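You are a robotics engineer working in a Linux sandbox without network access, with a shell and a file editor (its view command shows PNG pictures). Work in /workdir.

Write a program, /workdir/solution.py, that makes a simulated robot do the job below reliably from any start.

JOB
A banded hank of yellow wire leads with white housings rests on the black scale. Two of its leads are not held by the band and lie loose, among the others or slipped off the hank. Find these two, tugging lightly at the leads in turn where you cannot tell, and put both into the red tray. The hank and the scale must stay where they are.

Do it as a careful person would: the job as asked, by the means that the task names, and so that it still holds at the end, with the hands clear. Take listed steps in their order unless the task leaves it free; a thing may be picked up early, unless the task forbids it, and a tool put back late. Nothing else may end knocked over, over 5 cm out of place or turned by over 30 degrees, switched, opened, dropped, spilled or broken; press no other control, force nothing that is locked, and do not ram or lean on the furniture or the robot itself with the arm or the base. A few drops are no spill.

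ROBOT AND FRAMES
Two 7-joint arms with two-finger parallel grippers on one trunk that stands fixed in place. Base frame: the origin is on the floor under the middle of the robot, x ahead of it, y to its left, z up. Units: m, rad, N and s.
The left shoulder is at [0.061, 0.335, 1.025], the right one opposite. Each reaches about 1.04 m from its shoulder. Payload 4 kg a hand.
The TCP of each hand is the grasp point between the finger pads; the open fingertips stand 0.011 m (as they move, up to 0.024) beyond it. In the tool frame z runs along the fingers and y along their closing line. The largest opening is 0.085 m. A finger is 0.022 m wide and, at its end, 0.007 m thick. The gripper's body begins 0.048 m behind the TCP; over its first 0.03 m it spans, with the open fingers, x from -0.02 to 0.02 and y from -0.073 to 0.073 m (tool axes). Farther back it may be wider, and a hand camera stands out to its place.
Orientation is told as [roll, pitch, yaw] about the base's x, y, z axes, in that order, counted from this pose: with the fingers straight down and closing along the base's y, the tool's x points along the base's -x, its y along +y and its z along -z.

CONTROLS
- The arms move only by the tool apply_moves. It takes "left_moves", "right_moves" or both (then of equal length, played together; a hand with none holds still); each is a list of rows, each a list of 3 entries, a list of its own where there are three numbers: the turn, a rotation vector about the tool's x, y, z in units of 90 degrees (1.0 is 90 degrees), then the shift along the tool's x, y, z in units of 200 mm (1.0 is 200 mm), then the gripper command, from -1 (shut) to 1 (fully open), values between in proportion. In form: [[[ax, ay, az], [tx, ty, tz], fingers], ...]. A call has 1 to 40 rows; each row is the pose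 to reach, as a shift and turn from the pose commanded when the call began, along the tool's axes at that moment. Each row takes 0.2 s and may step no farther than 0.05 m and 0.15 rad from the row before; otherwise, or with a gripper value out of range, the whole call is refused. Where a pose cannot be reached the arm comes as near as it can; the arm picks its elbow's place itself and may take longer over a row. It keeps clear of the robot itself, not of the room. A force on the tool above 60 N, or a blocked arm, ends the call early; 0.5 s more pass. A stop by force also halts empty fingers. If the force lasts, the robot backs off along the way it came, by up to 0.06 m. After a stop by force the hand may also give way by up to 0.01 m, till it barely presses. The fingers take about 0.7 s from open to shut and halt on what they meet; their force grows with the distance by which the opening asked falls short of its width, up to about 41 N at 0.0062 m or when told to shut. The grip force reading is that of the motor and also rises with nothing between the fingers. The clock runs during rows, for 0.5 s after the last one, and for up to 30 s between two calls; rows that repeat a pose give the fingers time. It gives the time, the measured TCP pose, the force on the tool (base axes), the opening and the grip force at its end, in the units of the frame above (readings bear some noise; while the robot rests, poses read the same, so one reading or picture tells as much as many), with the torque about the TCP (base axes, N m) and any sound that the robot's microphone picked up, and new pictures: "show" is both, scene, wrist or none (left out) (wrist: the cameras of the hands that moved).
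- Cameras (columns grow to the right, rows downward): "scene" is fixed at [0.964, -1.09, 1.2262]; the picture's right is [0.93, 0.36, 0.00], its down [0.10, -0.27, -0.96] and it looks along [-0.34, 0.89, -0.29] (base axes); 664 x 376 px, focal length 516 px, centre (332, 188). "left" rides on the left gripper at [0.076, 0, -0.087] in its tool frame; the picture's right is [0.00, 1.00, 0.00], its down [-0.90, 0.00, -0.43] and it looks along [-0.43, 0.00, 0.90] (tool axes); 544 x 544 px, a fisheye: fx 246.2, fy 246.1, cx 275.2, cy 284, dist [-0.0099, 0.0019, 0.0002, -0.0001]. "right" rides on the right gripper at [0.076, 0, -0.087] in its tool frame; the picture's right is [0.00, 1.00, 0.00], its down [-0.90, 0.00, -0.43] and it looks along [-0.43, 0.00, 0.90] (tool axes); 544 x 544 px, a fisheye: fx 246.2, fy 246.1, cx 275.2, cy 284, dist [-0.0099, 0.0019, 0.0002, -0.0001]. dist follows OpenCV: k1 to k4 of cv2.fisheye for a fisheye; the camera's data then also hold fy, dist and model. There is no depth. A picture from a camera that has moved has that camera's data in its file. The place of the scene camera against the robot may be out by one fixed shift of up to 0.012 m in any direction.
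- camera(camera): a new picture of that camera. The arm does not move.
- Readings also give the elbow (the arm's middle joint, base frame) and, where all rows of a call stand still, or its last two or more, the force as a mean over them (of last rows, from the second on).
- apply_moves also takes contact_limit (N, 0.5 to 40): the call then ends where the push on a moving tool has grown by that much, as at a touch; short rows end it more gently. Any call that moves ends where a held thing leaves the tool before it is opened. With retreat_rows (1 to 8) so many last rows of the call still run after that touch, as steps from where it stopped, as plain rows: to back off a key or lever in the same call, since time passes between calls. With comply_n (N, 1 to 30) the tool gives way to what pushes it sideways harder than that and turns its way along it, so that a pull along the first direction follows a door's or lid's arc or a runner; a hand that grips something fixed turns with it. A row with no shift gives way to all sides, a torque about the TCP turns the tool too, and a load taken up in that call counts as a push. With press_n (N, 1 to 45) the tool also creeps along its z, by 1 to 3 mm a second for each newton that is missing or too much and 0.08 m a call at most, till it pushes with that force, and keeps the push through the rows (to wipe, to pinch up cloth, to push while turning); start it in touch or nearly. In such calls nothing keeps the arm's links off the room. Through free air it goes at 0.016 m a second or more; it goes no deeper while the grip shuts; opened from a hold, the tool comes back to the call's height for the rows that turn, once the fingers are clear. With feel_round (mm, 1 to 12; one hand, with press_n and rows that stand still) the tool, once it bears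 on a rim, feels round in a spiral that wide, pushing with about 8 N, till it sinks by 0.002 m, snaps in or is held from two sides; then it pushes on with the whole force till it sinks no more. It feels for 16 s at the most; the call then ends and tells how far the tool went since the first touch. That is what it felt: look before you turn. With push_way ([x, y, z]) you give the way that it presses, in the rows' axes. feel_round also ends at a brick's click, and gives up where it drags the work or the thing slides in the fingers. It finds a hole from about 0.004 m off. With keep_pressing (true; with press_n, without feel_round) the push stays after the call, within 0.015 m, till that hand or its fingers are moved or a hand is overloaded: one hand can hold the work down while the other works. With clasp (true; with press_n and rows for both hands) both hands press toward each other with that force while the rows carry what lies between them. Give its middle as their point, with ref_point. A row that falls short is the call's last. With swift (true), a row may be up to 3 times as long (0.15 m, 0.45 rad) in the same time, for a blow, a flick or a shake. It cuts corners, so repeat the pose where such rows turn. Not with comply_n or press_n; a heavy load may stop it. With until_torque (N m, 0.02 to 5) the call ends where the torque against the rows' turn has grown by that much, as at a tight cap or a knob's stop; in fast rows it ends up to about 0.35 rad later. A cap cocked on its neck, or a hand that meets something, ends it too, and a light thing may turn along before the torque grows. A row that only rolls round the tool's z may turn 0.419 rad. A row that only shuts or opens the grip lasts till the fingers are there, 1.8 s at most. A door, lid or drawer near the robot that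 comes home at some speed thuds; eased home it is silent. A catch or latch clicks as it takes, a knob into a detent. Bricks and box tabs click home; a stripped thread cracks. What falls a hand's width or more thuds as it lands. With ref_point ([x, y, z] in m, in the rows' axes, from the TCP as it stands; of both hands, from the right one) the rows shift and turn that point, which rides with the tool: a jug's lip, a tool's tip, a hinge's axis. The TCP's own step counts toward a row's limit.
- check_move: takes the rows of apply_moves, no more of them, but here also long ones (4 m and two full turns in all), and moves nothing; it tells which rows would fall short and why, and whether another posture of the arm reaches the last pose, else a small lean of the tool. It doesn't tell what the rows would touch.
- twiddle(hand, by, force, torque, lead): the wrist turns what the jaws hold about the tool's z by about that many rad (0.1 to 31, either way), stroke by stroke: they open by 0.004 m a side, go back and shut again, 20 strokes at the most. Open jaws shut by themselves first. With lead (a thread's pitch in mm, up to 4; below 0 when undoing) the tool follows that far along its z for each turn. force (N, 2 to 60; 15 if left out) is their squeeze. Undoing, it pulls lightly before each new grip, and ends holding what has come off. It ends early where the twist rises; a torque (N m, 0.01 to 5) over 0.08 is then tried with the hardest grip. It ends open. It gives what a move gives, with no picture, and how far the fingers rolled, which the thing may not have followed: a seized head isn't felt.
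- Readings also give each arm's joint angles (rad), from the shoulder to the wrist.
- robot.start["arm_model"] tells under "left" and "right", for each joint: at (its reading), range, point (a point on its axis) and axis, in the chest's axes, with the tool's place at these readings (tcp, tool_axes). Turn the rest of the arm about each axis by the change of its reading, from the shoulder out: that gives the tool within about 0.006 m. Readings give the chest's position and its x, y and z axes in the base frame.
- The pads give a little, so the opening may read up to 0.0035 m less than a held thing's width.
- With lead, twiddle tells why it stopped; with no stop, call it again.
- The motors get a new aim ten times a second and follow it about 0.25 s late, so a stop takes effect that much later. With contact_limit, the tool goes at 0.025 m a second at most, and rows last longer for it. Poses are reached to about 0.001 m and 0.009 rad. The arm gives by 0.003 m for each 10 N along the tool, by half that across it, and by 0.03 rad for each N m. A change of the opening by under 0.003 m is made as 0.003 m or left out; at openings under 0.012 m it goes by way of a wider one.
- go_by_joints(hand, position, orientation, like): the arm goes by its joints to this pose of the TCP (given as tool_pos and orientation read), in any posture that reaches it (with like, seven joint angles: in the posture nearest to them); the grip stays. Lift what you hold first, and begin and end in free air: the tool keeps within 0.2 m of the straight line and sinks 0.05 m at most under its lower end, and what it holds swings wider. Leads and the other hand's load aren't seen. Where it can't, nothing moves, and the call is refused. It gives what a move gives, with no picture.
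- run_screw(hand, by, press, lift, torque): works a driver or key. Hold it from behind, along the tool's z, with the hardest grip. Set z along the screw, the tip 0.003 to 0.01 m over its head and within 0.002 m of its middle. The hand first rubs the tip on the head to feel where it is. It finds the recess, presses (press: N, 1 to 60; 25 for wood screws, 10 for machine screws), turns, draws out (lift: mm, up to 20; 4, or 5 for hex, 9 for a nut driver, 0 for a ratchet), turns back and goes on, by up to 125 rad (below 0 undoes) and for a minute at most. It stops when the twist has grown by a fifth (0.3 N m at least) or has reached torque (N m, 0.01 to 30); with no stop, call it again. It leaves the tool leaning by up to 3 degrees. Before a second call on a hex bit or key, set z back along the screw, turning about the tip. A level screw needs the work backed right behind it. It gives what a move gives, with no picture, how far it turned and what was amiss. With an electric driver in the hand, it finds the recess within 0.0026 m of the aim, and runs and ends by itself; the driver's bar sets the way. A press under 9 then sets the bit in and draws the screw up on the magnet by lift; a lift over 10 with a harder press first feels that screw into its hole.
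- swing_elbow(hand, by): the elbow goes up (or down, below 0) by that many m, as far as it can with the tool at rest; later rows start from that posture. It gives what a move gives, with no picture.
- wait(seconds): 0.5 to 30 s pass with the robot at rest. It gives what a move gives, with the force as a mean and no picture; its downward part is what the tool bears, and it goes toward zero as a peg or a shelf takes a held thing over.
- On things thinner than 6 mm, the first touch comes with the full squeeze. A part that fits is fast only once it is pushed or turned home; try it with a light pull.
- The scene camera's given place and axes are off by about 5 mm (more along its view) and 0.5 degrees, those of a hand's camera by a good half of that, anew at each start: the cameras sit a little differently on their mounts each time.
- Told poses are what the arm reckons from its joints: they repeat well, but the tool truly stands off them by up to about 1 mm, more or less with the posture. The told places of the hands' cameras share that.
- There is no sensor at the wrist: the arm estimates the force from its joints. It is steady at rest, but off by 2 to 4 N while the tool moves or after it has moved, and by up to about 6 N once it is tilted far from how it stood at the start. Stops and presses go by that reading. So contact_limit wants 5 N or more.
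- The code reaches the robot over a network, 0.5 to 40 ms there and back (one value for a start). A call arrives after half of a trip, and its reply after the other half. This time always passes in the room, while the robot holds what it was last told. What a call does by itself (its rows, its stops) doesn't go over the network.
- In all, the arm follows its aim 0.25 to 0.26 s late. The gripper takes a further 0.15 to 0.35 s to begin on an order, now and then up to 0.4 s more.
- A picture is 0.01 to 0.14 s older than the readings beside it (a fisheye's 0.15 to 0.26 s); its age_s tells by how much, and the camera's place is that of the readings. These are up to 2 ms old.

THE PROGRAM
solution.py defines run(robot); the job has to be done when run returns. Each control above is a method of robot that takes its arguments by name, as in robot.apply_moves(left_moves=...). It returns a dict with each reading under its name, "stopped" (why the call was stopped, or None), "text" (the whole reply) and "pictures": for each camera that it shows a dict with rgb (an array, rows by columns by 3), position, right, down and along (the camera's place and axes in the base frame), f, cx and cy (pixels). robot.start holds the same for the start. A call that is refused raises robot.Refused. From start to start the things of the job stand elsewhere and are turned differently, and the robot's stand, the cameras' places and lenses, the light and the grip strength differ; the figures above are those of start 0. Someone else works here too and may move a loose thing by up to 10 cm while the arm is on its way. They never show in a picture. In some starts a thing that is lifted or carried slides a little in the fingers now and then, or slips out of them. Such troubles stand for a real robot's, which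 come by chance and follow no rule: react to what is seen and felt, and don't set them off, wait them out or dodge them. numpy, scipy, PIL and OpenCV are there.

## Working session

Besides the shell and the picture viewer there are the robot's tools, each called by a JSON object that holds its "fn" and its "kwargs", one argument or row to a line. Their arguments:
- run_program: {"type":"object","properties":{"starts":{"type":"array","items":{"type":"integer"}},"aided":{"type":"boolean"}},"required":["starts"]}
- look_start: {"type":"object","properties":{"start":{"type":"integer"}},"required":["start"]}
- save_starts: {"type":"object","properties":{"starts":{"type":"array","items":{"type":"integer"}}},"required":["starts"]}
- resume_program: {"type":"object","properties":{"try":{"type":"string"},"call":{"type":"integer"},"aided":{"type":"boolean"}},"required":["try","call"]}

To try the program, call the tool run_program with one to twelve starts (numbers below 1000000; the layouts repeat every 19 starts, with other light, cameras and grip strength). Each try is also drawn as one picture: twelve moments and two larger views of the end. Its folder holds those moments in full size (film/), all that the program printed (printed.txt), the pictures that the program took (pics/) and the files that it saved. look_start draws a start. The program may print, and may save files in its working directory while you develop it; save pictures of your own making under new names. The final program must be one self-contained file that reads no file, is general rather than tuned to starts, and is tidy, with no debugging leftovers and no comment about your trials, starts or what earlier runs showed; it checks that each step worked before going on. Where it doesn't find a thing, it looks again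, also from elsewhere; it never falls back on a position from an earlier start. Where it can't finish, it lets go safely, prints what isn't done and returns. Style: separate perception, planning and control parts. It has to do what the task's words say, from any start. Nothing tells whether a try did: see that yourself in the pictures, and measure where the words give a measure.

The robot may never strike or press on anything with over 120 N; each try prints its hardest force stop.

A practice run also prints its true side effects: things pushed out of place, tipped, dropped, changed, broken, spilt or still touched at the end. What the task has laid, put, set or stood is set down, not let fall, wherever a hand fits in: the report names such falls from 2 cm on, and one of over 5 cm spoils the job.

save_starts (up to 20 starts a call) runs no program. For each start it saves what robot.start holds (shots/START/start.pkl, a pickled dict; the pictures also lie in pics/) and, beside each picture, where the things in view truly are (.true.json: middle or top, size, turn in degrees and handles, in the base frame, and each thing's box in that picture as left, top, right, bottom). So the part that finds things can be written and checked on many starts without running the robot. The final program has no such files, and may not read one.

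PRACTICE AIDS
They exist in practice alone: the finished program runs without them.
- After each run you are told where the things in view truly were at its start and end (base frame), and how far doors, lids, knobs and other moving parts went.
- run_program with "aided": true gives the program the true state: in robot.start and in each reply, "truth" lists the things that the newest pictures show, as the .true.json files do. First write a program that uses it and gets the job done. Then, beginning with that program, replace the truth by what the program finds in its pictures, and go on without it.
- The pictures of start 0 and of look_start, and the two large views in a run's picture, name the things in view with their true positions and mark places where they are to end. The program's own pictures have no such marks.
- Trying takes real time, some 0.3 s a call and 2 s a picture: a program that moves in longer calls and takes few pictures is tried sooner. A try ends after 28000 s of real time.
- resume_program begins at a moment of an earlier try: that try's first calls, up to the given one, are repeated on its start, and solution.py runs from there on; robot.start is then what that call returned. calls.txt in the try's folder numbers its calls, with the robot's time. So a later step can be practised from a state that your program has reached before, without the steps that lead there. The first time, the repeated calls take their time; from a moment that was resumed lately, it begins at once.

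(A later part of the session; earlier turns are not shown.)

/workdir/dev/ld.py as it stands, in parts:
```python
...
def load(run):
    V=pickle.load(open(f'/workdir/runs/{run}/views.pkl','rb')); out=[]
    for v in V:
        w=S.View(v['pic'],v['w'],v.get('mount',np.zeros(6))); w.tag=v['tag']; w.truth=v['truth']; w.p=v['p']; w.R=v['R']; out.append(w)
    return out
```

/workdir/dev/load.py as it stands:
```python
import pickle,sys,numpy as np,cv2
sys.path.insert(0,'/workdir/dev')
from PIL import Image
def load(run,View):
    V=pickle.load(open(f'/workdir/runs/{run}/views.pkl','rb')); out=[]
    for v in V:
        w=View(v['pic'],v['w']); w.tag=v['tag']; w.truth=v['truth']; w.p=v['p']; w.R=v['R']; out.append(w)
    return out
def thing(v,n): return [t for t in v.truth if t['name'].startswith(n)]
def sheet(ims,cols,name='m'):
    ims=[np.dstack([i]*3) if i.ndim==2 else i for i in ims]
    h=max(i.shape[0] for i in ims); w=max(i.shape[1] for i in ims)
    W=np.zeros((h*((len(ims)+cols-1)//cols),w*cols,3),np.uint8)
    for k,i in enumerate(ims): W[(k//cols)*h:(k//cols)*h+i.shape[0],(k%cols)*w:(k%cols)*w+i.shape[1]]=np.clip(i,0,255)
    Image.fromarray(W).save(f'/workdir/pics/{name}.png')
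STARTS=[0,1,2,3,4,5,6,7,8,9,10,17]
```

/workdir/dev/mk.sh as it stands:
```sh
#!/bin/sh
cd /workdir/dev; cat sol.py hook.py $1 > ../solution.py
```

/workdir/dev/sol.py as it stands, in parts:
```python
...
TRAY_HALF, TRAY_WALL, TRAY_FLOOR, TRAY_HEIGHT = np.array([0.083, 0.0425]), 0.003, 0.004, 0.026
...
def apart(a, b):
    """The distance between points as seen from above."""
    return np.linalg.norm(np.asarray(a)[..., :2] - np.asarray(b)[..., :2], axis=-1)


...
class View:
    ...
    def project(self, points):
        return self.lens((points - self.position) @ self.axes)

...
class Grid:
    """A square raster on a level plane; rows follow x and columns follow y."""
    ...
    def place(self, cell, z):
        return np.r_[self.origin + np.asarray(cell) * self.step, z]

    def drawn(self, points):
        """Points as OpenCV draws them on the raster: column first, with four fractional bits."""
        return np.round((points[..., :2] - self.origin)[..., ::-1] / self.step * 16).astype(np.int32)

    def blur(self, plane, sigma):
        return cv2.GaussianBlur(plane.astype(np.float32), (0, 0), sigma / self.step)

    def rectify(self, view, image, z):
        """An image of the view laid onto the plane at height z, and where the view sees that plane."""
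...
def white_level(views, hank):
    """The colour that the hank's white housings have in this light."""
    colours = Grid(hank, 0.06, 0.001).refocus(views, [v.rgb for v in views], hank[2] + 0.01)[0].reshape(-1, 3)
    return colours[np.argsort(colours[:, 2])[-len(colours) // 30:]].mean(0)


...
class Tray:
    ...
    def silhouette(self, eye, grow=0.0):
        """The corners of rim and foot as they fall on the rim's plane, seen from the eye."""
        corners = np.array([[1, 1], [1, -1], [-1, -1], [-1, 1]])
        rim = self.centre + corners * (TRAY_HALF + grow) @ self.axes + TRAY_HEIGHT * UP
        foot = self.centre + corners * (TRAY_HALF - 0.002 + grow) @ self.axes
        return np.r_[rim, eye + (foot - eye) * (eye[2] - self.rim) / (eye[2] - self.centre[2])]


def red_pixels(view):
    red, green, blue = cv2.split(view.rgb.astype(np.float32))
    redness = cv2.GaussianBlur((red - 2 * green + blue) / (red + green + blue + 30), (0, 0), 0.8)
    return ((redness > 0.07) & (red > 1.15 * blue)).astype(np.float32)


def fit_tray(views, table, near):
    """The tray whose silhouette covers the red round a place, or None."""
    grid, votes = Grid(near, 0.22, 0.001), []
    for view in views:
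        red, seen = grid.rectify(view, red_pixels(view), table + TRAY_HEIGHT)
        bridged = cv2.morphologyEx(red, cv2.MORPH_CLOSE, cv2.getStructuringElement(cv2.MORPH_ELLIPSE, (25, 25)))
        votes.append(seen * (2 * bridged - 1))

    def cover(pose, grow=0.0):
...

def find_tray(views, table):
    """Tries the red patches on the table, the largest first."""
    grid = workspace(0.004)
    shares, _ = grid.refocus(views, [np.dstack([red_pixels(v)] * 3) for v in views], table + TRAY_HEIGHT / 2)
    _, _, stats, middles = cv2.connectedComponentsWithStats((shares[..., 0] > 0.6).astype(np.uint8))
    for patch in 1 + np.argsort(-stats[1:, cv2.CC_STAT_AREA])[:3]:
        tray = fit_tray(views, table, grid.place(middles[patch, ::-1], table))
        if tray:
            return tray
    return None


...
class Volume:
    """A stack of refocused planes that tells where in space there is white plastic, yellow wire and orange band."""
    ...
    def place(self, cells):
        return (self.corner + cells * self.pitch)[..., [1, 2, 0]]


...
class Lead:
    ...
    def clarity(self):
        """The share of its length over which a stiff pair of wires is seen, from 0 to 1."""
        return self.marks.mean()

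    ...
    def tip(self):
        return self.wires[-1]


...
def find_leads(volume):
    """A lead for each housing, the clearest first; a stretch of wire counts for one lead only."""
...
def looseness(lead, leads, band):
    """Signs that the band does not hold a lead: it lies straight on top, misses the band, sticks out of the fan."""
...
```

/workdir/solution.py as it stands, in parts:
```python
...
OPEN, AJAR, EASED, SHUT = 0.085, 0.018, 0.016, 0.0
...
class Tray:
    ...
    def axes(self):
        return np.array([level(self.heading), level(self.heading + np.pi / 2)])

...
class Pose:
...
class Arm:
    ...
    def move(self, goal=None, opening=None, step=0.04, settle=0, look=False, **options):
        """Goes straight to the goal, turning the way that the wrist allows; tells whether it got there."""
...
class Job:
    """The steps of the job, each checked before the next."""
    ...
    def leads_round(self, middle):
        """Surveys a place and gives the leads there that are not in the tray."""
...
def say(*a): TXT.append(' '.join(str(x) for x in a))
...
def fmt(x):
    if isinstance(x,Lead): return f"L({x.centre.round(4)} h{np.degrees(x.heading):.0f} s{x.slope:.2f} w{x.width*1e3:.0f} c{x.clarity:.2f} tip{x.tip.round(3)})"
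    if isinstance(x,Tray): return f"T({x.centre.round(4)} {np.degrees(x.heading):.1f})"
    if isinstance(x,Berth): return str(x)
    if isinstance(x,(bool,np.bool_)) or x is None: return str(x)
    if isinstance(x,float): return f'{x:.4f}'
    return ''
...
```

```bash
cd /workdir; sed -n 520,1040p dev/sol.py
```

```text
    leads = [max(lead_from(volume, top, heading, slope, width),
                 lead_from(volume, top, heading + np.pi, -slope, width), key=lambda lead: lead.clarity)
             for top, heading, slope, width in find_housings(volume)]
    leads.sort(key=lambda lead: -lead.clarity)
    for clearer, lead in itertools.combinations(leads, 2):
        gaps = np.linalg.norm(lead.wires[1:, None] - clearer.wires, axis=2).min(1)
        lead.marks[gaps < 0.003] = 0
    return sorted(leads, key=lambda lead: -lead.clarity)


def still_there(view, white, lead):
    """Whether the view shows the lead's housing where it was found."""
    top = lead.centre + 0.003 * UP
    volume = Volume([view], white, top, 0.025, top[2] - 0.002, top[2] + 0.003)
    shifts = np.array(list(itertools.product(np.arange(-0.002, 0.0021, 0.0005), repeat=2)))
    return housing_fit(volume, top + np.pad(shifts, ((0, 0), (0, 1))), lead.heading, lead.slope, lead.width).max() > 0.08


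def hank_followed(before, after, white, hank, lead):
    """Whether the hank went along with the hand between two views, the gripped lead left out."""
    grid, z = Grid(hank, 0.08, 0.0006), hank[2] + 0.01
    (first, seen_first), (second, seen_second) = (grid.rectify(v, v.rgb, z) for v in (before, after))
    bright = cv2.dilate((first[..., 1] > 0.6 * white[1]).astype(np.uint8), np.ones((5, 5), np.uint8))
    mask = cv2.erode(seen_first & seen_second, np.ones((41, 41), np.uint8)) & bright
    cv2.polylines(mask, [grid.drawn(np.r_[[lead.front], lead.wires])], False, 0, 30, shift=4)
    if np.count_nonzero(mask) < 1000:
        return False
    first, second = (grid.blur(plane[..., 2], 0.0006) - grid.blur(plane[..., 2], 0.004) for plane in (first, second))
    pull, shares = (after.position - before.position)[:2] / grid.step, np.linspace(0, 1, 11)
    likeness = [np.sum(mask * first * ndimage.shift(second, -share * pull, order=1)) for share in shares]
    return shares[np.argmax(likeness)] > 0.35


# ----------------------------------------------------------------------------------------------------------------
# Planning
# ----------------------------------------------------------------------------------------------------------------

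# Camera places as (along, across, turn of the hand, pitch of the hand).
LOOKOUT = [(-0.08, -0.16, 0.3, 0.4), (0.0, -0.08, 0.0, 0.4), (-0.02, 0.04, 0.0, 0.3), (-0.1, 0.12, -0.3, 0.5)]
RING = [(-0.07, -0.05, 0.6, 0.28), (-0.085, 0.0, 0.0, 0.28), (-0.07, 0.05, -0.6, 0.24), (-0.02, 0.07, -0.8, 0.12),
        (0.03, 0.045, -0.3, 0.12), (-0.02, 0.0, 0.0, 0.12), (0.04, -0.01, 0.0, 0.12), (0.025, -0.055, 0.5, 0.12),
        (-0.025, -0.075, 1.0, 0.24)]
OVAL = [(-0.07, -0.035, 0.0, 0.2), (-0.07, 0.035, 0.0, 0.2), (-0.015, 0.055, 0.0, 0.15), (0.04, 0.035, 0.0, 0.1),
        (0.04, -0.035, 0.0, 0.1), (-0.015, -0.055, 0.0, 0.15)]
LEANS = np.array(list(itertools.product(np.arange(-0.5, 0.66, 0.02), np.arange(-0.5, 0.51, 0.05))))
CLEARLY_LOOSE, GRIPS_PER_LEAD, TUG = 0.68, 3, 0.008


@dataclass
class Pose:
    position: np.ndarray
    axes: np.ndarray
    strain: float = 0.0

    def shifted(self, shift):
        return Pose(self.position + shift, self.axes, self.strain)

    @property
    def heading(self):
        return heading_of(self.axes[:, 0])

    def fingertips(self, opening):
        """The outer corners of the fingertips."""
        corners = itertools.product((-1, 1), (-1, 1), (1,))
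        size = FINGER_WIDTH / 2, opening / 2 + FINGER_THICKNESS, fingertip_reach(opening)
        return self.position + np.array(list(corners)) * size @ self.axes.T

    def gap(self, z, opening):
        return self.fingertips(opening)[:, 2].min() - z

    def above(self, z, opening):
        """The same pose, raised if a fingertip would be under the height z."""
        return self.shifted(UP * max(0.0, -self.gap(z, opening)))


def attitude(heading, pitch=0.0, roll=0.0):
    """Tool axes with the fingers down, the camera toward the heading and the fingers pitched that way."""
    angles = np.stack(np.broadcast_arrays(heading, -pitch, roll), -1)
    return Rotation.from_euler("ZYX", angles).as_matrix() @ np.diag([1.0, -1.0, -1.0])


def reachable_pose(point, offset, heading, pitch, roll_cost, turn=np.eye(3), least_pitch=-1.0):
    """The pose that brings an offset in the tool frame to the point, leaning no more than the arm's reach asks."""
    pitches, rolls = LEANS[LEANS[:, 0] >= least_pitch].T
    axes = attitude(heading, pitches, rolls) @ turn
    positions = point - axes @ offset
    stretch = np.linalg.norm(positions - WRIST_BEHIND_TCP * axes[:, :, 2] - SHOULDER, axis=1)
    strain = (pitches - pitch) ** 2 + roll_cost * rolls ** 2 + 100 * np.maximum(stretch - WRIST_REACH, 0)
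    best = strain.argmin()
    return Pose(positions[best], axes[best], strain[best])


def viewpoints(pattern, middle, heading, height):
    """Poses that put the camera at a pattern's places round the middle, with the open fingertips at the height."""
    for along, across, turn, pitch in pattern:
        place = np.r_[middle[:2], height + 0.12] + along * level(heading) + across * level(heading + np.pi / 2)
        pose = reachable_pose(place, CAMERA_AT, heading + turn, pitch, 1.0)
        yield pose.shifted(-UP * pose.gap(height, OPEN))


def looseness(lead, leads, band):
    """Signs that the band does not hold a lead: it lies straight on top, misses the band, sticks out of the fan."""
    if lead.clarity < 0.42:
        return lead.clarity
    astray = np.clip(apart(lead.wires, band).min() / 0.015 - 1, 0, 1)
    fan = max((apart(other.centre, band) for other in leads if other is not lead and other.clarity > 0.25), default=0)
    sticks_out = np.clip((apart(lead.centre, band) - fan) / 0.01, 0, 1)
    return lead.clarity * (1 + astray + 0.3 * sticks_out)


def grip_pose(lead, along, depth, pitch):
    """The fingertips astride the housing, so far along it from its middle and so deep under its axis."""
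    spot = lead.centre + along * lead.axis - depth * UP
    return reachable_pose(spot, fingertip_reach(AJAR) * UP, lead.heading, pitch + np.arctan(lead.slope), 10.0)


def grip_to_take(lead, table, attempt):
    """On the hank: by the front end, leaning back, off the neighbours. Off it: well clear of the scale's key."""
    foot = lead.centre[2] - HOUSING_HEIGHT / 2 - abs(lead.axis[2]) * HOUSING_LENGTH / 2
    if foot > table + SCALE_HEIGHT + HOUSING_HEIGHT / 2:
        along, depth, pitch = [(-0.012, 0.0016, 0.16), (-0.013, 0.0006, 0.16), (0.0, 0.0, 0.0)][attempt]
        return grip_pose(lead, along, depth, pitch).above(table + SCALE_HEIGHT + TARE_KEY_HEIGHT + 0.001, AJAR)
    ground = foot + TARE_KEY_HEIGHT if foot > table + SCALE_HEIGHT / 2 else table + 0.001
    return grip_pose(lead, [0.002, 0.008, -0.004][attempt], 0.001, 0.0).above(ground + 0.0005, AJAR)


def grip_to_tidy(lead, tray, pitch):
    """By the housing's rear half, so that its front end can go close to a wall."""
    return grip_pose(lead, 0.009, 0.0005, pitch).above(tray.floor + 0.001, AJAR)


@dataclass
class Hold:
    """How a lead lies in the hand: its front end, and the tool's turn against the line from there to the tip."""
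    front: np.ndarray
    turn: np.ndarray

    @staticmethod
    def of(lead, pose):
        chord = lead.tip - lead.front
        lying = attitude(heading_of(chord), np.arcsin(chord[2] / np.linalg.norm(chord)))
        return Hold((lead.front - pose.position) @ pose.axes, lying.T @ pose.axes)


@dataclass
class Berth:
    """One of the four ways to lie along a diagonal of the tray: the end and the side that the housing is at."""
    end: int
    side: int

    def line(self, tray):
        """The housing's front end and the heading from there to the opposite corner."""
        front = -np.array([self.end, self.side]) * (TRAY_HALF - TRAY_WALL - [0.008, 0.0215])
        tip = np.array([self.end, self.side]) * (TRAY_HALF - TRAY_WALL - [0.008, 0.0105])
        return tray.centre + front @ tray.axes + UP * (TRAY_FLOOR + 0.005), heading_of((tip - front) @ tray.axes)

    def comfort(self, tray):
        """The pose of a hand that stands there without a lead; its strain tells how awkward the berth is."""
        front, heading = self.line(tray)
        return reachable_pose(front + 0.022 * level(heading), fingertip_reach(AJAR) * UP, heading, 0.1, 1.0)

    def pose(self, tray, hold, whole):
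        """Where the hand lets go: the lead lying in whole, or farther in with its wires just over the rim."""
        front, heading = self.line(tray)
        slope = 0.03 if whole else 0.15
        if not whole:
            front = front + 0.022 * level(heading)
        pose = reachable_pose(front, hold.front, heading, slope, 1.0, hold.turn, slope - 0.03)
        return pose.above(tray.floor + 0.001, EASED)


def free_berths(tray, others):
    """The berths that no other housing lies in, the easiest to reach first."""
    def strain(berth):
        front, heading = berth.line(tray)
        taken = any(apart(other.centre, front + 0.015 * level(heading)) < 0.022 for other in others)
        outward = level(heading) @ (front - SHOULDER)
        return 10 * taken + berth.comfort(tray).strain - 0.1 * outward

    return sorted((Berth(end, side) for end in (-1, 1) for side in (-1, 1)), key=strain)


def lies_in_whole(lead, tray):
    return tray.room(np.r_[[lead.front], lead.wires]) > -0.002 and lead.wires[:, 2].max() < tray.rim - 0.002


def room_for_fingers(pose, tray):
    return pose.strain < 0.7 and tray.room(pose.fingertips(AJAR)) > 0.004


# ----------------------------------------------------------------------------------------------------------------
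# Control
# ----------------------------------------------------------------------------------------------------------------

class Arm:
    """One arm: straight moves of the tool, the fingers, and the hand's camera."""

    def __init__(self, robot, hand):
        self.robot, self.hand = robot, hand
        self.mount, self.bias, self.asked, self.holding = np.zeros(6), np.zeros(3), OPEN, False
        self._read(robot.start)

    def _read(self, reply):
        """Takes in a reply. Pictures tell the tool's place in the frame that the things are measured in."""
        axes = Rotation.from_euler("xyz", reply[f"{self.hand}_orientation"]).as_matrix() @ np.diag([-1.0, 1.0, -1.0])
        position = np.array(reply[f"{self.hand}_tool_pos"])
        self.opening, self.wrist_roll = reply[f"{self.hand}_opening"], reply[f"{self.hand}_joint angles"][6]
        self.stopped, self.view = reply["stopped"], None
        picture = (reply.get("pictures") or {}).get(self.hand)
        if picture:
            self.view = View(picture, self.opening, self.mount)
            self.bias = self.view.told_position - axes @ CAMERA_AT - position
        self.pose = Pose(position + self.bias, axes)

    def move(self, goal=None, opening=None, step=0.04, settle=0, look=False, **options):
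        """Goes straight to the goal, turning the way that the wrist allows; tells whether it got there."""
        goal = goal or self.pose
        self.asked = self.asked if opening is None else opening
        for _ in range(4):
            turn = Rotation.from_matrix(self.pose.axes.T @ goal.axes).as_rotvec()
            shift = self.pose.axes.T @ (goal.position - self.pose.position)
            if abs(self.wrist_roll - turn[2]) > ROLL_RANGE and abs(turn[2]) > 1:
                turn, shift, last = -2 * np.sign(turn[2]) * UP, np.zeros(3), False
            else:
                last = True
            count = max(1, int(np.ceil(max(np.linalg.norm(shift) / step, np.linalg.norm(turn) / 0.13))))
            shares = list(np.arange(1, min(count, 34) + 1) / count)
            last = last and count <= 34
            shares += [1.0] * (max(settle, 2 * look) if last else 0)
            rows = [[list(turn * s / (np.pi / 2)), list(shift * s / 0.2), 2 * self.asked / OPEN - 1] for s in shares]
            if look and last:
                options["show"] = "wrist"
            self._read(self.robot.apply_moves(**{f"{self.hand}_moves": rows}, **options))
            if self.holding and (self.opening < 0.002 or "left the tool" in (self.stopped or "")):
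                self.holding = False
                raise Dropped()
            if last or self.stopped:
                break
        off = Rotation.from_matrix(self.pose.axes.T @ goal.axes).magnitude()
        return np.linalg.norm(self.pose.position - goal.position) < 0.003 and off < 0.06

    def rise(self, z, **options):
        """Straight up till the TCP is at least at the height z."""
        if self.pose.position[2] < z - 0.002:
            self.move(self.pose.shifted(UP * (z - self.pose.position[2])), step=0.015, **options)

    def look_from(self, pose):
        self.move(pose, OPEN, look=True)
        if self.stopped:
            raise Unfinished(f"the arm was stopped while looking: {self.stopped}")
        return self.view

    def shut(self):
        """Shuts the fingers; tells whether one housing is between them."""
        self.move(opening=SHUT, settle=4)
        self.holding = HOUSING_HEIGHT - 0.003 < self.opening < HOUSING_WIDTH + 0.002
        return self.holding

    def let_go(self, opening=EASED):
        self.holding = False
        self.move(opening=opening, settle=3)


class Job:
    """The steps of the job, each checked before the next."""

    def __init__(self, robot):
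        self.arm, self.idle_arm = Arm(robot, "right"), Arm(robot, "left")
        self.table = self.hank = self.band = self.tray = self.white = None
        self.hold = None
        self.lookouts, self.in_tray, self.attempts = [], [], []
        self.likely_places, self.other_places = [], []
        self.delivered = 0

    @property
    def look_height(self):
        """For the fingertips: just over everything."""
        return self.table + HANK_HEIGHT + 0.01

    @property
    def travel_height(self):
        """For the TCP: a held lead clears everything."""
        return self.look_height + 0.028

    def do(self):
        self.clear_idle_arm()
        self.get_bearings()
        self.widen_search()
        tidyings = 0
        for _ in range(20):
            untidy = [lead for lead in self.in_tray if not lies_in_whole(lead, self.tray)]
            try:
                if untidy and tidyings < 2:
                    tidyings += 1
                    self.tidy(untidy[0])
                elif len(self.in_tray) >= LOOSE_LEADS:
                    return
                elif self.take(self.choose_lead()):
                    tidyings = 0
                    self.lay_down(free_berths(self.tray, self.in_tray)[0], whole=False)
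                    self.delivered += 1
                else:
                    continue
            except Dropped:
                print("A lead slipped out of the fingers; looking for it.")
                self.likely_places = [self.arm.pose.position + 0.05 * level(self.arm.pose.heading)]
                self.widen_search()
                self.arm.let_go(AJAR)
            self.inspect_tray()
        raise Unfinished("the attempts are used up")

    def clear_idle_arm(self):
        aside = Pose(SHOULDER * [1, -1, 1] + [0.26, 0.215, 0.025], attitude(np.pi + 0.6))
        self.idle_arm.move(aside)
        if self.idle_arm.stopped:
            raise Unfinished(f"the left arm could not be taken aside: {self.idle_arm.stopped}")

    def survey(self, pattern, middle, heading=0.0, height=None):
        if self.table is not None:
            self.arm.rise(self.travel_height)
        return [self.arm.look_from(pose) for pose in viewpoints(pattern, middle, heading, height or self.look_height)]

    def overviews(self):
        """Yields more and more views of the table from high up."""
        views = []
        for across in (0.28, 0.1, 0.5):
            views = views + self.survey(LOOKOUT, SHOULDER + [0.58, across, 0.0], height=SHOULDER[2] - 0.065)
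            yield views

    def get_bearings(self):
        """Finds table, hank and tray."""
        for self.lookouts in self.overviews():
            self.arm.mount = calibrate(self.lookouts)
            self.table = find_table(self.lookouts, workspace(0.003), np.arange(0.55, 0.88, 0.002))
            self.hank, self.tray = find_hank(self.lookouts, self.table), find_tray(self.lookouts, self.table)
            if self.hank is not None and self.tray is not None:
                return
        raise Unfinished("the hank or the red tray was not found")

    def find_tray_again(self):
        for views in self.overviews():
            tray = find_tray(views, self.table)
            if tray:
                return tray
        raise Unfinished("the red tray was not found again")

    def update_tray(self, views):
        """Measures the tray anew; tells how far it is from where it was known to be."""
        known = self.tray
        tray = fit_tray(views, self.table, known.centre)
        if tray is None:
            if self.arm.holding:
                tray = self.find_tray_while_holding()
            else:
                tray = self.find_tray_again()
        tray.heading += np.pi * np.round((known.heading - tray.heading) / np.pi)
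        self.tray = tray
        return apart(tray.centre, known.centre) + TRAY_HALF[0] * abs(tray.heading - known.heading)

    def find_tray_while_holding(self):
        self.arm.rise(self.travel_height)
        for pose in viewpoints(LOOKOUT, self.tray.centre, self.arm.pose.heading, self.travel_height + 0.03):
            self.arm.move(pose, step=0.02, look=True)
            tray = self.arm.view and find_tray([self.arm.view], self.table)
            if tray:
                return tray
        raise Unfinished("the red tray was not found again")

    def leads_round(self, middle):
        """Surveys a place and gives the leads there that are not in the tray."""
        views = self.survey(RING, middle)
        if self.white is None:
            self.arm.mount = calibrate(self.lookouts + views)
            self.table = find_table(views, Grid(middle, 0.25, 0.001), self.table + np.arange(-0.008, 0.008, 0.0004))
            self.white = white_level(views, self.hank)
        volume = Volume(views, self.white, middle, 0.15, self.table, self.table + HANK_HEIGHT + 0.005)
        if middle is self.hank:
            self.band = volume.band
        return [lead for lead in find_leads(volume) if not self.tray.holds(lead)]

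    def widen_search(self):
        self.other_places = [self.hank + 0.13 * level(heading) for heading in np.radians([90, 180, 270, 0])]

    def attempts_at(self, lead):
        return sum(apart(lead.centre, centre) < 0.006 for centre in self.attempts)

    def clearly_loose(self, leads):
        """The leads that look loose and have not been given up on, the likeliest first."""
        ranked = sorted(leads, key=lambda lead: -looseness(lead, leads, self.band))
        return [lead for lead in ranked
                if looseness(lead, leads, self.band) > CLEARLY_LOOSE and self.attempts_at(lead) < GRIPS_PER_LEAD]

    def choose_lead(self):
        """A lead that looks loose: where one fell, on the hank or round it; else the next on the hank to tug at."""
        while self.likely_places:
            if found := self.clearly_loose(self.leads_round(self.likely_places[0])):
                return found[0]
            self.likely_places.pop(0)
        on_hank = self.leads_round(self.hank)
        if found := self.clearly_loose(on_hank):
            return found[0]
        while self.other_places:
            place = self.other_places.pop(0)
            if found := self.clearly_loose(self.leads_round(place)):
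                self.likely_places = [place]
                return found[0]
        untried = [lead for lead in on_hank if lead.clarity > 0.25 and not self.attempts_at(lead)]
        if not untried or self.delivered >= LOOSE_LEADS:
            raise Unfinished("no further loose lead was found")
        return untried[0]

    def grip(self, lead, pose):
        """Comes down on the housing if it is still there, and shuts; tells whether it is held."""
        arm = self.arm
        arm.rise(self.travel_height)
        arm.move(pose.shifted(UP * max(0.03, self.travel_height - pose.position[2])), AJAR)
        if not arm.move(pose.shifted(0.03 * UP), step=0.015, look=True) or not still_there(arm.view, self.white, lead):
            return False
        arm.move(pose.shifted(0.012 * UP), step=0.015)
        arm.move(pose, contact_limit=6)
        if arm.pose.position[2] - pose.position[2] > 0.0035:
            return False
        if not arm.shut():
            arm.let_go(AJAR)
            return False
        self.hold = Hold.of(lead, arm.pose)
        return True

    def take(self, lead):
        """Grips a lead and tugs it lightly; lifts it if it comes alone, and puts it back if the hank follows."""
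        arm, pose = self.arm, grip_to_take(lead, self.table, self.attempts_at(lead))
        self.attempts.append(lead.centre)
        if not self.grip(lead, pose):
            return False
        gripped, raised = arm.pose, arm.pose.shifted(0.004 * UP)
        arm.move(raised, step=0.004, look=True)
        before = arm.view
        arm.move(raised.shifted(0.001 * UP - TUG * level(lead.heading)), step=0.004, look=True)
        if arm.stopped or hank_followed(before, arm.view, self.white, self.hank, lead):
            arm.move(raised, step=0.004)
            arm.move(gripped, contact_limit=6)
            arm.let_go(AJAR)
            return False
        self.likely_places = []
        arm.rise(self.travel_height)
        return True

    def lay_down(self, berth, whole):
        """Lowers the held lead into the tray, watching that the tray stays there, and lets go."""
        arm = self.arm
        for _ in range(5):
            pose = berth.pose(self.tray, self.hold, whole)
            over_rim = self.tray.rim + 0.008 - (pose.position[2] - fingertip_reach(AJAR))
            lift = max(over_rim, arm.pose.position[2] - pose.position[2])
            arm.rise(pose.position[2] + lift)
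            if lift > over_rim + 0.01:
                arm.move(pose.shifted(lift * UP), step=0.02, look=True)
                if self.update_tray([arm.view]) > 0.01:
                    berth = free_berths(self.tray, self.in_tray)[0]
                    continue
            arm.move(pose.shifted(over_rim * UP), step=0.015, look=True)
            if self.update_tray([arm.view]) > 0.004:
                arm.rise(self.travel_height)
                continue
            arm.move(berth.pose(self.tray, self.hold, whole), settle=2, look=True, contact_limit=6)
            if self.update_tray([arm.view]) < 0.01 and arm.pose.gap(self.tray.floor, EASED) < 0.012:
                arm.let_go()
                return
            arm.rise(self.travel_height)
        raise Unfinished("the lead could not be lowered into the tray")

    def tidy(self, lead):
        """Grips a lead in the tray afresh and lays it in whole, leaving the easiest berth for one yet to come."""
        berths = free_berths(self.tray, [other for other in self.in_tray if other is not lead])
        berth = berths[0]
        if len(self.in_tray) < LOOSE_LEADS:
            berth = Berth(berth.end, -berth.side)
        pose = grip_to_tidy(lead, self.tray, np.arcsin(berth.comfort(self.tray).axes[2, 0]))
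        if room_for_fingers(pose, self.tray) and self.grip(lead, pose):
            self.lay_down(berth, whole=True)

    def inspect_tray(self):
        """Finds the leads in the tray; looks again, from other sides, if it has moved or one seems to be missing."""
        for turn in (0.0, 0.5, -0.5):
            heading = self.tray.heading + (free_berths(self.tray, [])[0].end < 0) * np.pi
            views = self.survey(OVAL, self.tray.centre, heading + turn)
            moved = self.update_tray(views)
            volume = Volume(views, self.white, self.tray.centre, 0.13, self.table, self.tray.rim + 0.025)
            self.in_tray = [lead for lead in find_leads(volume) if lead.clarity > 0.3 and self.tray.holds(lead)]
            if moved < 0.01 and len(self.in_tray) >= self.delivered:
                return

    def withdraw(self):
        """Sets down what the hand still holds, and takes it clear."""
        arm = self.arm
        if arm.holding:
            arm.holding = False
            arm.move(arm.pose.shifted(-UP * arm.pose.gap(self.table + 0.002, EASED)), contact_limit=6)
            arm.let_go()
        if self.table is not None:
            arm.rise(self.travel_height + 0.08)
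            arm.move(opening=OPEN, settle=2)


def run(robot):
    job = Job(robot)
    try:
        job.do()
        print("Both loose leads are in the red tray.")
    except (Unfinished, robot.Refused) as trouble:
        print(f"Not done: {len(job.in_tray)} of {LOOSE_LEADS} loose leads are in the red tray; {trouble}.")
    finally:
        job.withdraw()
```

```bash
cd /workdir; ls; ls tries 2>/dev/null | tail -20; cat dev/brief.py; cat dev/ld.py; cat dev/fin.py
```

```text
dev
pics
runs
shots
solution.py
start0
tab.py
import sys,glob,re
for r in sorted(glob.glob(f'/workdir/runs/{sys.argv[1]}_*'),key=lambda r:int(r.split('start')[1])):
    L=open(r+'/log.txt').read().splitlines(); o=[]
    for l in L:
        w=l.split()
        if len(w)<2: continue
        if w[1]=='leads_round': o.append('R'+','.join(re.findall(r'\((\d\.\d+), ',l.split('[(')[-1].join(['(','']))[:3]))
        elif w[1]=='update_tray' and float(w[3])>0.0035: o.append(f'@{w[0]}tray{float(w[3])*1e3:.0f}')
        elif w[1] in('still_there','room_for_fingers','grip') and w[3]=='False': o.append(f'@{w[0]}!{w[1]}')
        elif w[1]=='hank_followed' and w[3]=='True': o.append(f'@{w[0]}!followed')
        elif w[1]=='inspect_tray': o.append('I['+''.join('+' if x=='True' else '-' for x in re.findall(r'(True|False)\)',l))+' '+','.join(re.findall(r' c(\d\.\d+)',l))+']')
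        elif w[0] in('STOP','short','Traceback'): o.append('<'+' '.join(w)[:110]+'>')
    print(r.split('/')[-1],' '.join(o))
import pickle,sys,numpy as np,cv2,json,glob,time
from load import sheet,thing,STARTS
import sol as S
def load(run):
    V=pickle.load(open(f'/workdir/runs/{run}/views.pkl','rb')); out=[]
    for v in V:
        w=S.View(v['pic'],v['w'],v.get('mount',np.zeros(6))); w.tag=v['tag']; w.truth=v['truth']; w.p=v['p']; w.R=v['R']; out.append(w)
    return out
import sys,glob,os,json,numpy as np,cv2
from load import sheet
from PIL import Image
ims=[]
for r in sorted(glob.glob(f'/workdir/runs/{sys.argv[1]}_*'),key=lambda r:int(r.split('start')[1])):
    f=sorted(glob.glob(r+'/pics/*_right.png'),key=lambda p:int(os.path.basename(p).split('_')[0]))
    im=np.array(Image.open(f[-int(sys.argv[2]) if len(sys.argv)>2 else -1]).convert('RGB'))[60:400,90:460].copy()
    cv2.putText(im,r.split('start')[1],(5,25),0,0.8,(0,255,0),2); ims.append(im)
sheet(ims,4)
```

```bash
cd /workdir; python dev/brief.py 009; ls runs | tail -14; cut -c1-220 runs/009_*start24/log.txt; echo; cut -c1-260 runs/009_*start32/log.txt | grep -v update_tray
```

```text
009_start20 R1.91,1.23,0.47 I[- 0.93] <STOP 97.9 lay_down/tidy stopped in row 3 (right hand): the force on the tool changed by as much as was asked; > I[+ 0.97] R1.17,0.52,0.48 I[+- 0.94,0.68] I[++ 0.92,0.66]
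009_start21 R1.93,1.14,0.44 @26tray4 I[- 0.96] I[+ 0.92] R1.16,0.53,0.5 @48tray4 I[-+ 0.93,0.90] I[++ 0.91,0.55]
009_start22 R1.86,1.18,0.44 @18tray4 I[- 0.93] I[+ 0.90] R1.23,0.49,0.45 I[-+ 0.94,0.85] I[++ 0.92,0.80]
009_start24 R1.91,1.2,0.44 @18tray69 I[- 0.96] @30tray21 @31tray21 I[+ 0.96] R1.22,0.51,0.49 @61tray4 I[-+ 0.93,0.92] I[++ 0.95,0.90]
009_start25 R1.87,1.16,0.48 @18tray4 I[- 0.92] I[+ 0.91] R1.24,0.52,0.48 I[-+ 0.92,0.91] I[++ 0.92,0.90]
009_start26 R1.15,1.76,0.49 I[- 0.96] I[+ 0.94] R1.25,0.55,0.51 I[-+ 0.96,0.93] I[++ 0.97,0.92]
009_start27 R1.22,1.78,0.51 I[- 0.95] I[+ 0.97] R1.25,0.6,0.55 I[+- 0.93,0.92] I[++ 0.91,0.79]
009_start28 R1.92,1.14,0.51 I[- 0.91] I[+ 0.96] R1.24,0.55,0.51 I[-+ 0.95,0.93] @58tray5 I[++ 0.95,0.93]
009_start29 R1.91,0.87,0.47 I[- 0.84] I[+ 0.80] R1.21,0.51,0.51 I[-+ 0.94,0.84] I[++ 0.93,0.83]
009_start30 R1.92,1.16,0.43 @18tray4 I[- 0.94] I[+ 0.95] R1.22,0.52,0.48 I[-+ 0.96,0.90] I[++ 0.95,0.84]
009_start31 R1.87,1.18,0.47 I[- 0.96] I[+ 0.96] R1.23,0.53,0.49 I[-+ 0.95,0.94] I[++ 0.96,0.93]
009_start32 R1.87,1.14,0.46 @18tray4 I[- 0.94] I[+ 0.96] R1.19,1.0,0.47 I[-+ 0.93,0.93] I[++ 0.95,0.94]
008_start0
008_start4
009_start20
009_start21
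009_start22
009_start24
009_start25
009_start26
009_start27
009_start28
009_start29
009_start30
009_start31
009_start32
5 get_bearings -> None (0.7500000000000002, array([ 0.76 , -0.113,  0.78 ]), 'T([0.6269 0.0796 0.75  ] 47.8)')
14 leads_round ->  (0.7492, array([ 0.815, -0.062,  0.789]), [(1.91, 0.95), (1.2, 0.93), (0.44, 0.44), (0.44, 0.44), (0.43, 0.43)])
14 choose_lead -> L([ 0.7207 -0.1379  0.7922] h51 s0.04 w11 c0.95 tip[ 0.798 -0.023  0.799]) 
15 still_there -> True 
15 grip -> True (0.0108, array([-0.5, -0. ,  1. ]))
17 hank_followed -> False 
17 take -> True 
18 update_tray -> 0.0691 T([0.6549 0.1421 0.7492] 47.4)
19 update_tray -> 0.0012 T([0.6539 0.1415 0.7492] 47.4)
20 update_tray -> 0.0012 T([0.6533 0.1409 0.7492] 47.2)
21 update_tray -> 0.0009 T([0.653  0.1407 0.7492] 46.8)
21 lay_down Berth(end=1, side=-1) -> None 
27 update_tray -> 0.0029 T([0.6553 0.1424 0.7492] 46.8)
27 inspect_tray -> None [('L([0.6209 0.1161 0.7593] h24 s0.09 w11 c0.96 tip[0.742 0.183 0.776])', array([-54.,  12.,   9.]), array([ 89., -35.,  27.]), False)]
27 room_for_fingers -> True 
28 still_there -> True 
28 grip -> True (0.0108, array([ 0.2, -0.4,  1.1]))
29 update_tray -> 0.0025 T([0.6542 0.1412 0.7492] 47.5)
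30 update_tray -> 0.0208 T([0.6677 0.1568 0.7492] 47.3)
31 update_tray -> 0.0206 T([0.6545 0.1417 0.7492] 47.7)
32 update_tray -> 0.0007 T([0.6544 0.1414 0.7492] 48.0)
33 update_tray -> 0.0016 T([0.6553 0.142  0.7492] 47.6)
34 update_tray -> 0.0014 T([0.6543 0.1415 0.7492] 47.4)
34 lay_down Berth(end=1, side=1) -> None 
34 tidy -> None 
40 update_tray -> 0.0012 T([0.6544 0.1421 0.7492] 47.9)
40 inspect_tray -> None [('L([0.6263 0.0878 0.7586] h62 s-0.05 w11 c0.96 tip[0.682 0.215 0.752])', array([-71., -18.,  10.]), array([72., 28.,  3.]), True)]
49 leads_round ->  (0.7492, array([ 0.815, -0.062,  0.789]), [(1.22, 0.94), (0.51, 0.51), (0.49, 0.49), (0.48, 0.48), (0.44, 0.44)])
49 choose_lead -> L([ 0.673  -0.0638  0.7877] h3 s0.04 w11 c0.94 tip[ 0.812 -0.055  0.794]) 
50 still_there -> True 
50 grip -> True (0.0108, array([-0. ,  0.2,  0.5]))
52 hank_followed -> False 
52 take -> True 
53 update_tray -> 0.0022 T([0.6534 0.1409 0.7492] 47.4)
54 update_tray -> 0.0009 T([0.6536 0.1413 0.7492] 47.1)
55 update_tray -> 0.0016 T([0.6531 0.1406 0.7492] 46.6)
55 lay_down Berth(end=1, side=-1) -> None 
61 update_tray -> 0.0040 T([0.6549 0.1424 0.7492] 47.6)
61 inspect_tray -> None [('L([0.621  0.1164 0.7592] h28 s0.09 w11 c0.93 tip[0.743 0.182 0.777])', array([-53.,  12.,   9.]), array([ 88., -39.,  28.]), False), ('L([0.6265 0.088  0.7586] h62 s-0.05 w11 c0.92 tip[0.683 0.
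61 room_for_fingers -> True 
62 still_there -> True 
62 grip -> True (0.0108, array([0.4, 0.2, 0.2]))
63 update_tray -> 0.0017 T([0.6544 0.142  0.7492] 46.9)
64 update_tray -> 0.0012 T([0.6544 0.1415 0.7492] 47.4)
64 lay_down Berth(end=1, side=-1) -> None 
64 tidy -> None 
70 update_tray -> 0.0017 T([0.6548 0.1428 0.7492] 47.1)
70 inspect_tray -> None [('L([0.6033 0.1068 0.7582] h28 s-0.00 w11 c0.95 tip[0.724 0.175 0.761])', array([-73.,  17.,   9.]), array([ 71., -29.,  12.]), True), ('L([0.6265 0.088  0.7592] h62 s-0.09 w11 c0.90 tip[0.683 0.

5 get_bearings -> None (0.7520000000000002, array([ 0.763, -0.116,  0.782]), 'T([0.5989 0.1302 0.752 ] 93.2)')
14 leads_round ->  (0.7476, array([ 0.813, -0.064,  0.789]), [(1.87, 0.94), (1.14, 0.87), (0.46, 0.46), (0.46, 0.46), (0.39, 0.39)])
14 choose_lead -> L([ 0.7196 -0.1403  0.7907] h52 s0.05 w11 c0.94 tip[ 0.796 -0.025  0.798]) 
15 still_there -> True 
15 grip -> True (0.0108, array([-0.1,  0.1,  0.3]))
17 hank_followed -> False 
17 take -> True 
20 lay_down Berth(end=1, side=-1) -> None 
26 inspect_tray -> None [('L([0.5943 0.0921 0.7582] h69 s0.09 w11 c0.94 tip[0.634 0.224 0.778])', array([-52.,  12.,   9.]), array([ 89., -36.,  30.]), False)]
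26 room_for_fingers -> True 
27 still_there -> True 
27 grip -> True (0.0108, array([-0.5, -0. , -0.4]))
29 lay_down Berth(end=1, side=1) -> None 
29 tidy -> None 
35 inspect_tray -> None [('L([0.6185 0.0741 0.7574] h108 s-0.11 w11 c0.96 tip[0.565 0.202 0.753])', array([-71., -19.,  11.]), array([70., 33.,  6.]), True)]
44 leads_round ->  (0.7476, array([ 0.813, -0.065,  0.79 ]), [(1.19, 0.91), (1.0, 0.5), (0.47, 0.47), (0.41, 0.41), (0.37, 0.37)])
44 choose_lead -> L([ 0.6723 -0.0657  0.7876] h3 s0.05 w11 c0.91 tip[ 0.811 -0.058  0.794]) 
45 still_there -> True 
45 grip -> True (0.0108, array([-0. ,  0.1,  0.4]))
47 hank_followed -> False 
47 take -> True 
50 lay_down Berth(end=1, side=-1) -> None 
56 inspect_tray -> None [('L([0.5939 0.092  0.7584] h74 s0.08 w11 c0.93 tip[0.633 0.224 0.778])', array([-53.,  12.,  10.]), array([ 89., -35.,  30.]), False), ('L([0.6189 0.0747 0.7585] h108 s-0.09 w11 c0.93 tip[0.565 0.203 0.754])', array([-71., -19.,  12.])
56 room_for_fingers -> True 
57 still_there -> True 
57 grip -> True (0.0108, array([-0.1,  0.2, -0.1]))
59 lay_down Berth(end=1, side=-1) -> None 
59 tidy -> None 
65 inspect_tray -> None [('L([0.5885 0.0732 0.7585] h74 s-0.05 w11 c0.95 tip[0.626 0.207 0.76 ])', array([-72.,  18.,  11.]), array([ 72., -28.,  13.]), True), ('L([0.6194 0.0752 0.759 ] h109 s-0.10 w11 c0.94 tip[0.566 0.203 0.755])', array([-71., -20.,  13.])
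```

```bash
cd /workdir/dev; cat load.py | head -40; cat > t_32.py <<'E'
from ld import *
np.set_printoptions(suppress=True,legacy='1.25')
V=load('009_start32')
views=V[35:44]
print([v.tag for v in V[33:46]])
hank=np.array([0.763,-0.116,0.782]); table=0.7476
white=S.white_level(V[5:14],hank)
vol=S.Volume(views,white,hank,0.15,table,table+0.065)
L=S.find_leads(vol)
im=views[5].rgb.copy(); im=cv2.resize(im,None,fx=2,fy=2)
for i,l in enumerate(L[:5]):
    print(i,l.centre.round(4),np.degrees(l.heading).round(),l.clarity.round(2),S.looseness(l,L,vol.band).round(2),l.tip.round(3))
    p=(views[5].project(np.r_[[l.front],l.wires])*2).astype(np.int32)
    cv2.polylines(im,[p],False,[(255,0,0),(0,255,0),(0,0,255),(255,0,255),(0,255,255)][i],1)
V2=load('009_start24')
ims=[im[200:900,200:900]]
v=V2[29]; im=cv2.resize(v.rgb,None,fx=2,fy=2)
for c,col in (([0.6677,0.1568,0.7492],(0,255,0)),([0.6543,0.1415,0.7492],(0,0,255))):
    t=S.Tray(np.array(c),np.radians(47.4)); cv2.polylines(im,[(v.project(t.silhouette(v.position)[:4])*2).astype(np.int32)],True,col,1)
ims.append(im[100:800,200:900])
from PIL import Image
Image.fromarray(np.hstack(ims)).save('../pics/m.png')
E
python t_32.py
```

```text
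import pickle,sys,numpy as np,cv2
sys.path.insert(0,'/workdir/dev')
from PIL import Image
def load(run,View):
    V=pickle.load(open(f'/workdir/runs/{run}/views.pkl','rb')); out=[]
    for v in V:
        w=View(v['pic'],v['w']); w.tag=v['tag']; w.truth=v['truth']; w.p=v['p']; w.R=v['R']; out.append(w)
    return out
def thing(v,n): return [t for t in v.truth if t['name'].startswith(n)]
def sheet(ims,cols,name='m'):
    ims=[np.dstack([i]*3) if i.ndim==2 else i for i in ims]
    h=max(i.shape[0] for i in ims); w=max(i.shape[1] for i in ims)
    W=np.zeros((h*((len(ims)+cols-1)//cols),w*cols,3),np.uint8)
    for k,i in enumerate(ims): W[(k//cols)*h:(k//cols)*h+i.shape[0],(k%cols)*w:(k%cols)*w+i.shape[1]]=np.clip(i,0,255)
    Image.fromarray(W).save(f'/workdir/pics/{name}.png')
STARTS=[0,1,2,3,4,5,6,7,8,9,10,17]
['survey/inspect_tray', 'survey/inspect_tray', 'survey/leads_round', 'survey/leads_round', 'survey/leads_round', 'survey/leads_round', 'survey/leads_round', 'survey/leads_round', 'survey/leads_round', 'survey/leads_round', 'survey/leads_round', 'grip/take', 'take/do']
0 [ 0.6723 -0.0657  0.7876] 3.0 0.91 1.18 [ 0.811 -0.057  0.794]
1 [ 0.7362 -0.0875  0.792 ] 21.0 0.48 0.48 [ 0.864 -0.034  0.781]
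2 [ 0.693  -0.0906  0.7881] 15.0 0.41 0.41 [ 0.823 -0.052  0.812]
3 [ 0.7485 -0.133   0.7902] 42.0 0.37 0.37 [ 0.841 -0.03   0.784]
4 [ 0.6873 -0.0784  0.7876] 9.0 0.33 0.33 [ 0.826 -0.069  0.795]
```

View /workdir/pics/m.png

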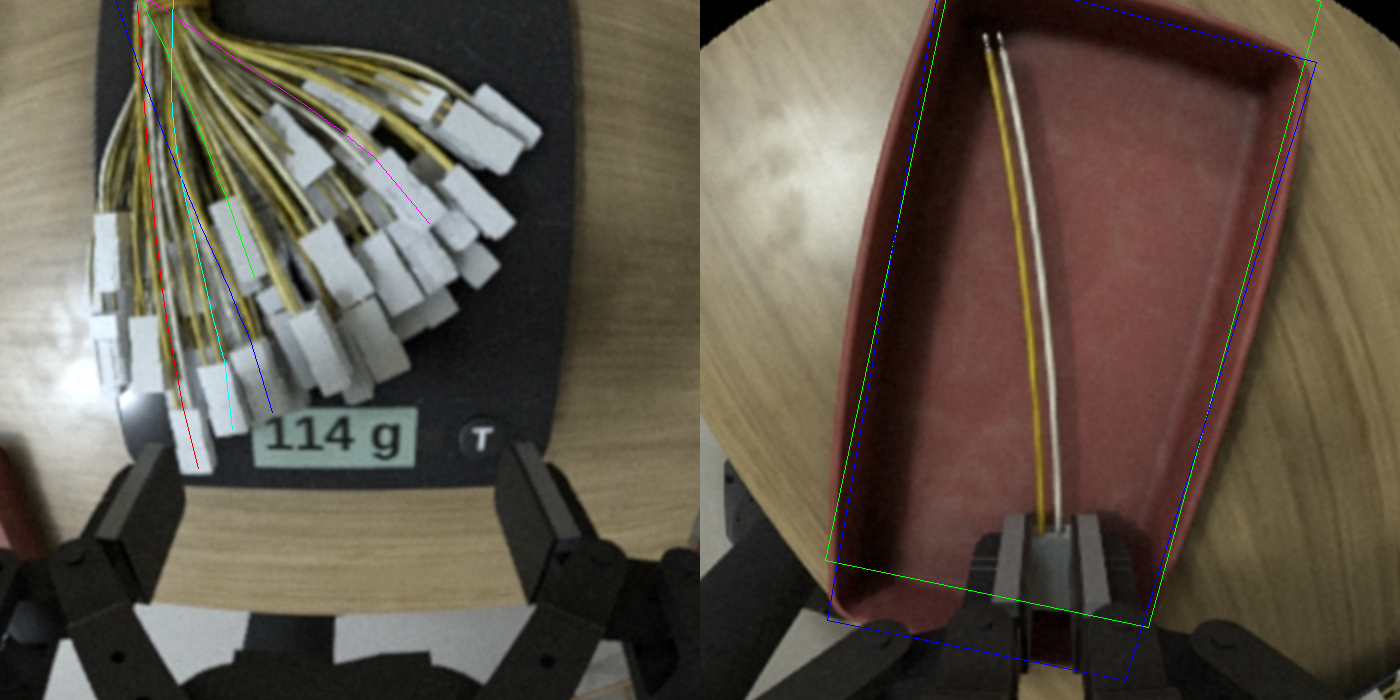

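```bash
cd /workdir/dev; python - <<'E'
import re
s=open('sol.py').read()
old=s[s.index('def fit_tray(views, table, near):'):s.index('def find_tray(views, table):')]
new='''def fit_tray(views, table, near, heading=0.0):
    """The tray whose silhouette covers the red round a place, or None; what is out of view is taken as unmoved."""
    grid, votes = Grid(near, 0.22, 0.001), []
    for view in views:
        red, seen = grid.rectify(view, red_pixels(view), table + TRAY_HEIGHT)
        bridged = cv2.morphologyEx(red, cv2.MORPH_CLOSE, cv2.getStructuringElement(cv2.MORPH_ELLIPSE, (25, 25)))
        votes.append(seen * (2 * bridged - 1))

    def cover(pose, grow=0.0):
        """The sum of the votes in the silhouettes, and their number."""
        tray, sums = Tray(np.r_[pose[:2], table], pose[2]), np.zeros(2)
        for view, vote in zip(views, votes):
            outline = cv2.convexHull(grid.drawn(tray.silhouette(view.position, grow)))
            inside = vote[cv2.fillConvexPoly(np.zeros(vote.shape, np.uint8), outline, 1, shift=4) > 0]
            sums += inside.sum(), np.count_nonzero(inside)
        return sums

    def misfit(pose):
        return 4 * apart(pose, near) / grid.step - cover(pose)[0]

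    density = grid.blur(np.sum(votes, 0), 0.025)
    middle = grid.place(np.unravel_index(density.argmax(), density.shape), table)
    pose = min([np.r_[near[:2], heading]] + [np.r_[middle[:2], h] for h in np.arange(0, np.pi, 0.2)], key=misfit)
    for size in (1.0, 0.2):
        simplex = pose + size * np.r_[np.zeros((1, 3)), np.diag([0.02, 0.02, 0.2])]
        pose = optimize.minimize(misfit, pose, method="Nelder-Mead",
                                 options=dict(initial_simplex=simplex, xatol=2e-4, fatol=5)).x
    inside = cover(pose)
    around = cover(pose, 0.01) - inside
    whole = 4 * TRAY_HALF.prod() / grid.step ** 2
    if inside[1] < 0.6 * whole or inside[0] < 0.6 * inside[1] or around[0] > -0.6 * around[1]:
        return None
    return Tray(np.r_[pose[:2], table], pose[2])


'''
open('sol_old.py','w').write(s)
s=s.replace(old,new).replace('tray = fit_tray(views, self.table, known.centre)','tray = fit_tray(views, self.table, known.centre, known.heading)')
open('sol.py','w').write(s)
E
cat > t_tr.py <<'E'
from ld import *
import sol_old as O, re
from multiprocessing import Pool
np.set_printoptions(suppress=True,legacy='1.25')
def one(run):
    V=load(run); L=open(f'/workdir/runs/{run}/log.txt').read().splitlines()
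    def T(l):
        m=re.search(r'T\(\[(.*?)\] (.*?)\)',l); return np.array(m.group(1).split(),float),np.radians(float(m.group(2)))
    U=[(int(l.split()[0]),T(l)) for l in L if ' update_tray ' in l]
    ref=[t for i,t in U if V[i-1].tag.endswith('inspect_tray')][0]
    out=[]
    for i,t in U:
        v=V[i-1]
        if v.tag.endswith('inspect_tray'): continue
        ax=S.Tray(*ref).axes
        a=S.fit_tray([v],ref[0][2],ref[0],ref[1]); b=S.fit_tray([v],ref[0][2],ref[0]+0.03*ax[0]*np.random.choice([-1,1]),ref[1])
        out.append([((x-ref[0])@ax[0])*1e3 for x in (t[0],a.centre,b.centre)])
    return run,np.array(out)
runs=[r.split('/')[-1] for r in sorted(glob.glob('/workdir/runs/009_*'))]
for run,o in Pool(4).map(one,runs): print(run,'old',o[:,0].min().round(1),o[:,0].max().round(1),'new',o[:,1].min().round(1),o[:,1].max().round(1),'from 30 off',o[:,2].min().round(1),o[:,2].max().round(1))
E
time python t_tr.py
```

```text
009_start20 old -1.7 -0.5 new -1.7 -0.3 from 30 off -1.7 -0.3
009_start21 old 0.9 2.2 new 1.2 2.6 from 30 off 1.0 2.8
009_start22 old -1.7 -0.6 new -2.1 -0.6 from 30 off -1.8 -0.7
009_start24 old -2.8 19.0 new -2.8 -0.4 from 30 off -2.6 -0.6
009_start25 old -2.4 -0.3 new -1.5 -0.1 from 30 off -2.0 -0.4
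009_start26 old -2.3 -0.9 new -2.0 -0.9 from 30 off -2.3 -0.9
009_start27 old -1.0 1.4 new 0.0 1.0 from 30 off -1.1 1.3
009_start28 old 0.5 1.6 new 0.5 1.7 from 30 off 0.5 1.9
009_start29 old 0.1 1.3 new 0.3 1.3 from 30 off 0.4 1.4
009_start30 old -1.6 -0.3 new -1.0 -0.3 from 30 off -1.5 -0.2
009_start31 old -1.6 -0.0 new -1.7 -0.1 from 30 off -1.9 -0.1
009_start32 old -1.5 0.1 new -1.6 0.3 from 30 off -1.5 0.3
real	0m9.835s
user	0m17.262s
sys	0m1.306s
```

```bash
cd /workdir/dev; cat > trouble.py <<'E'

# ---- development: forced troubles
import os, random
SC=random.SystemRandom().choice(SCENARIOS) if 'SCENARIOS' in globals() else None
ST=dict(takes=0,done=False)
def _drop(arm):
    ST['done']=True; say('  FORCED DROP',arm.pose.position.round(3))
    arm.holding=False; arm.move(opening=0.03,settle=3); arm.holding=True; arm.move(opening=SHUT,settle=4)
_lay=Job.lay_down
def _lay1(self,berth,whole):
    if not whole:
        ST['takes']+=1
        if not ST['done'] and SC[0]=='drop' and ST['takes']==SC[1]:
            goal=berth.pose(self.tray,self.hold,whole); a=self.arm.pose; s=SC[2]
            turn=Rotation.from_matrix(a.axes.T@goal.axes).as_rotvec()
            p=a.position+s*(goal.position-a.position); p[2]=a.position[2]
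            self.arm.move(Pose(p,a.axes@Rotation.from_rotvec(s*turn).as_matrix()),step=0.02)
            _drop(self.arm)
    return _lay(self,berth,whole)
Job.lay_down=_lay1
_choose=Job.choose_lead
def _choose1(self):
    if SC[0]=='banded' and not ST['done'] and self.delivered==SC[1]:
        ST['done']=True; L=self.leads_round(self.hank); L.sort(key=lambda l:-looseness(l,list(L) or [l],self.band) if False else -l.clarity)
        l=L[2-SC[1]+SC[2]]; say('  FORCED',fmt(l)); return l
    return _choose(self)
Job.choose_lead=_choose1
_run1=run
def run(robot):
    global SC
    k=int(round(sum(robot.start['right_tool_pos'])*1e4+sum(robot.start['left_tool_pos'])*1e4))
    print('scenario',SC,os.getcwd()[-20:]); say('scenario',SC)
    _run1(robot)
E
echo "SCENARIOS=[('drop',1,0.0),('drop',1,0.45),('drop',2,0.0),('drop',2,0.5),('drop',1,0.8),('drop',2,0.25)]" > sc.py; ./mk.sh "sc.py trouble.py"; python -c "import ast;ast.parse(open('/workdir/solution.py').read())"
```

```text
(no output)
```

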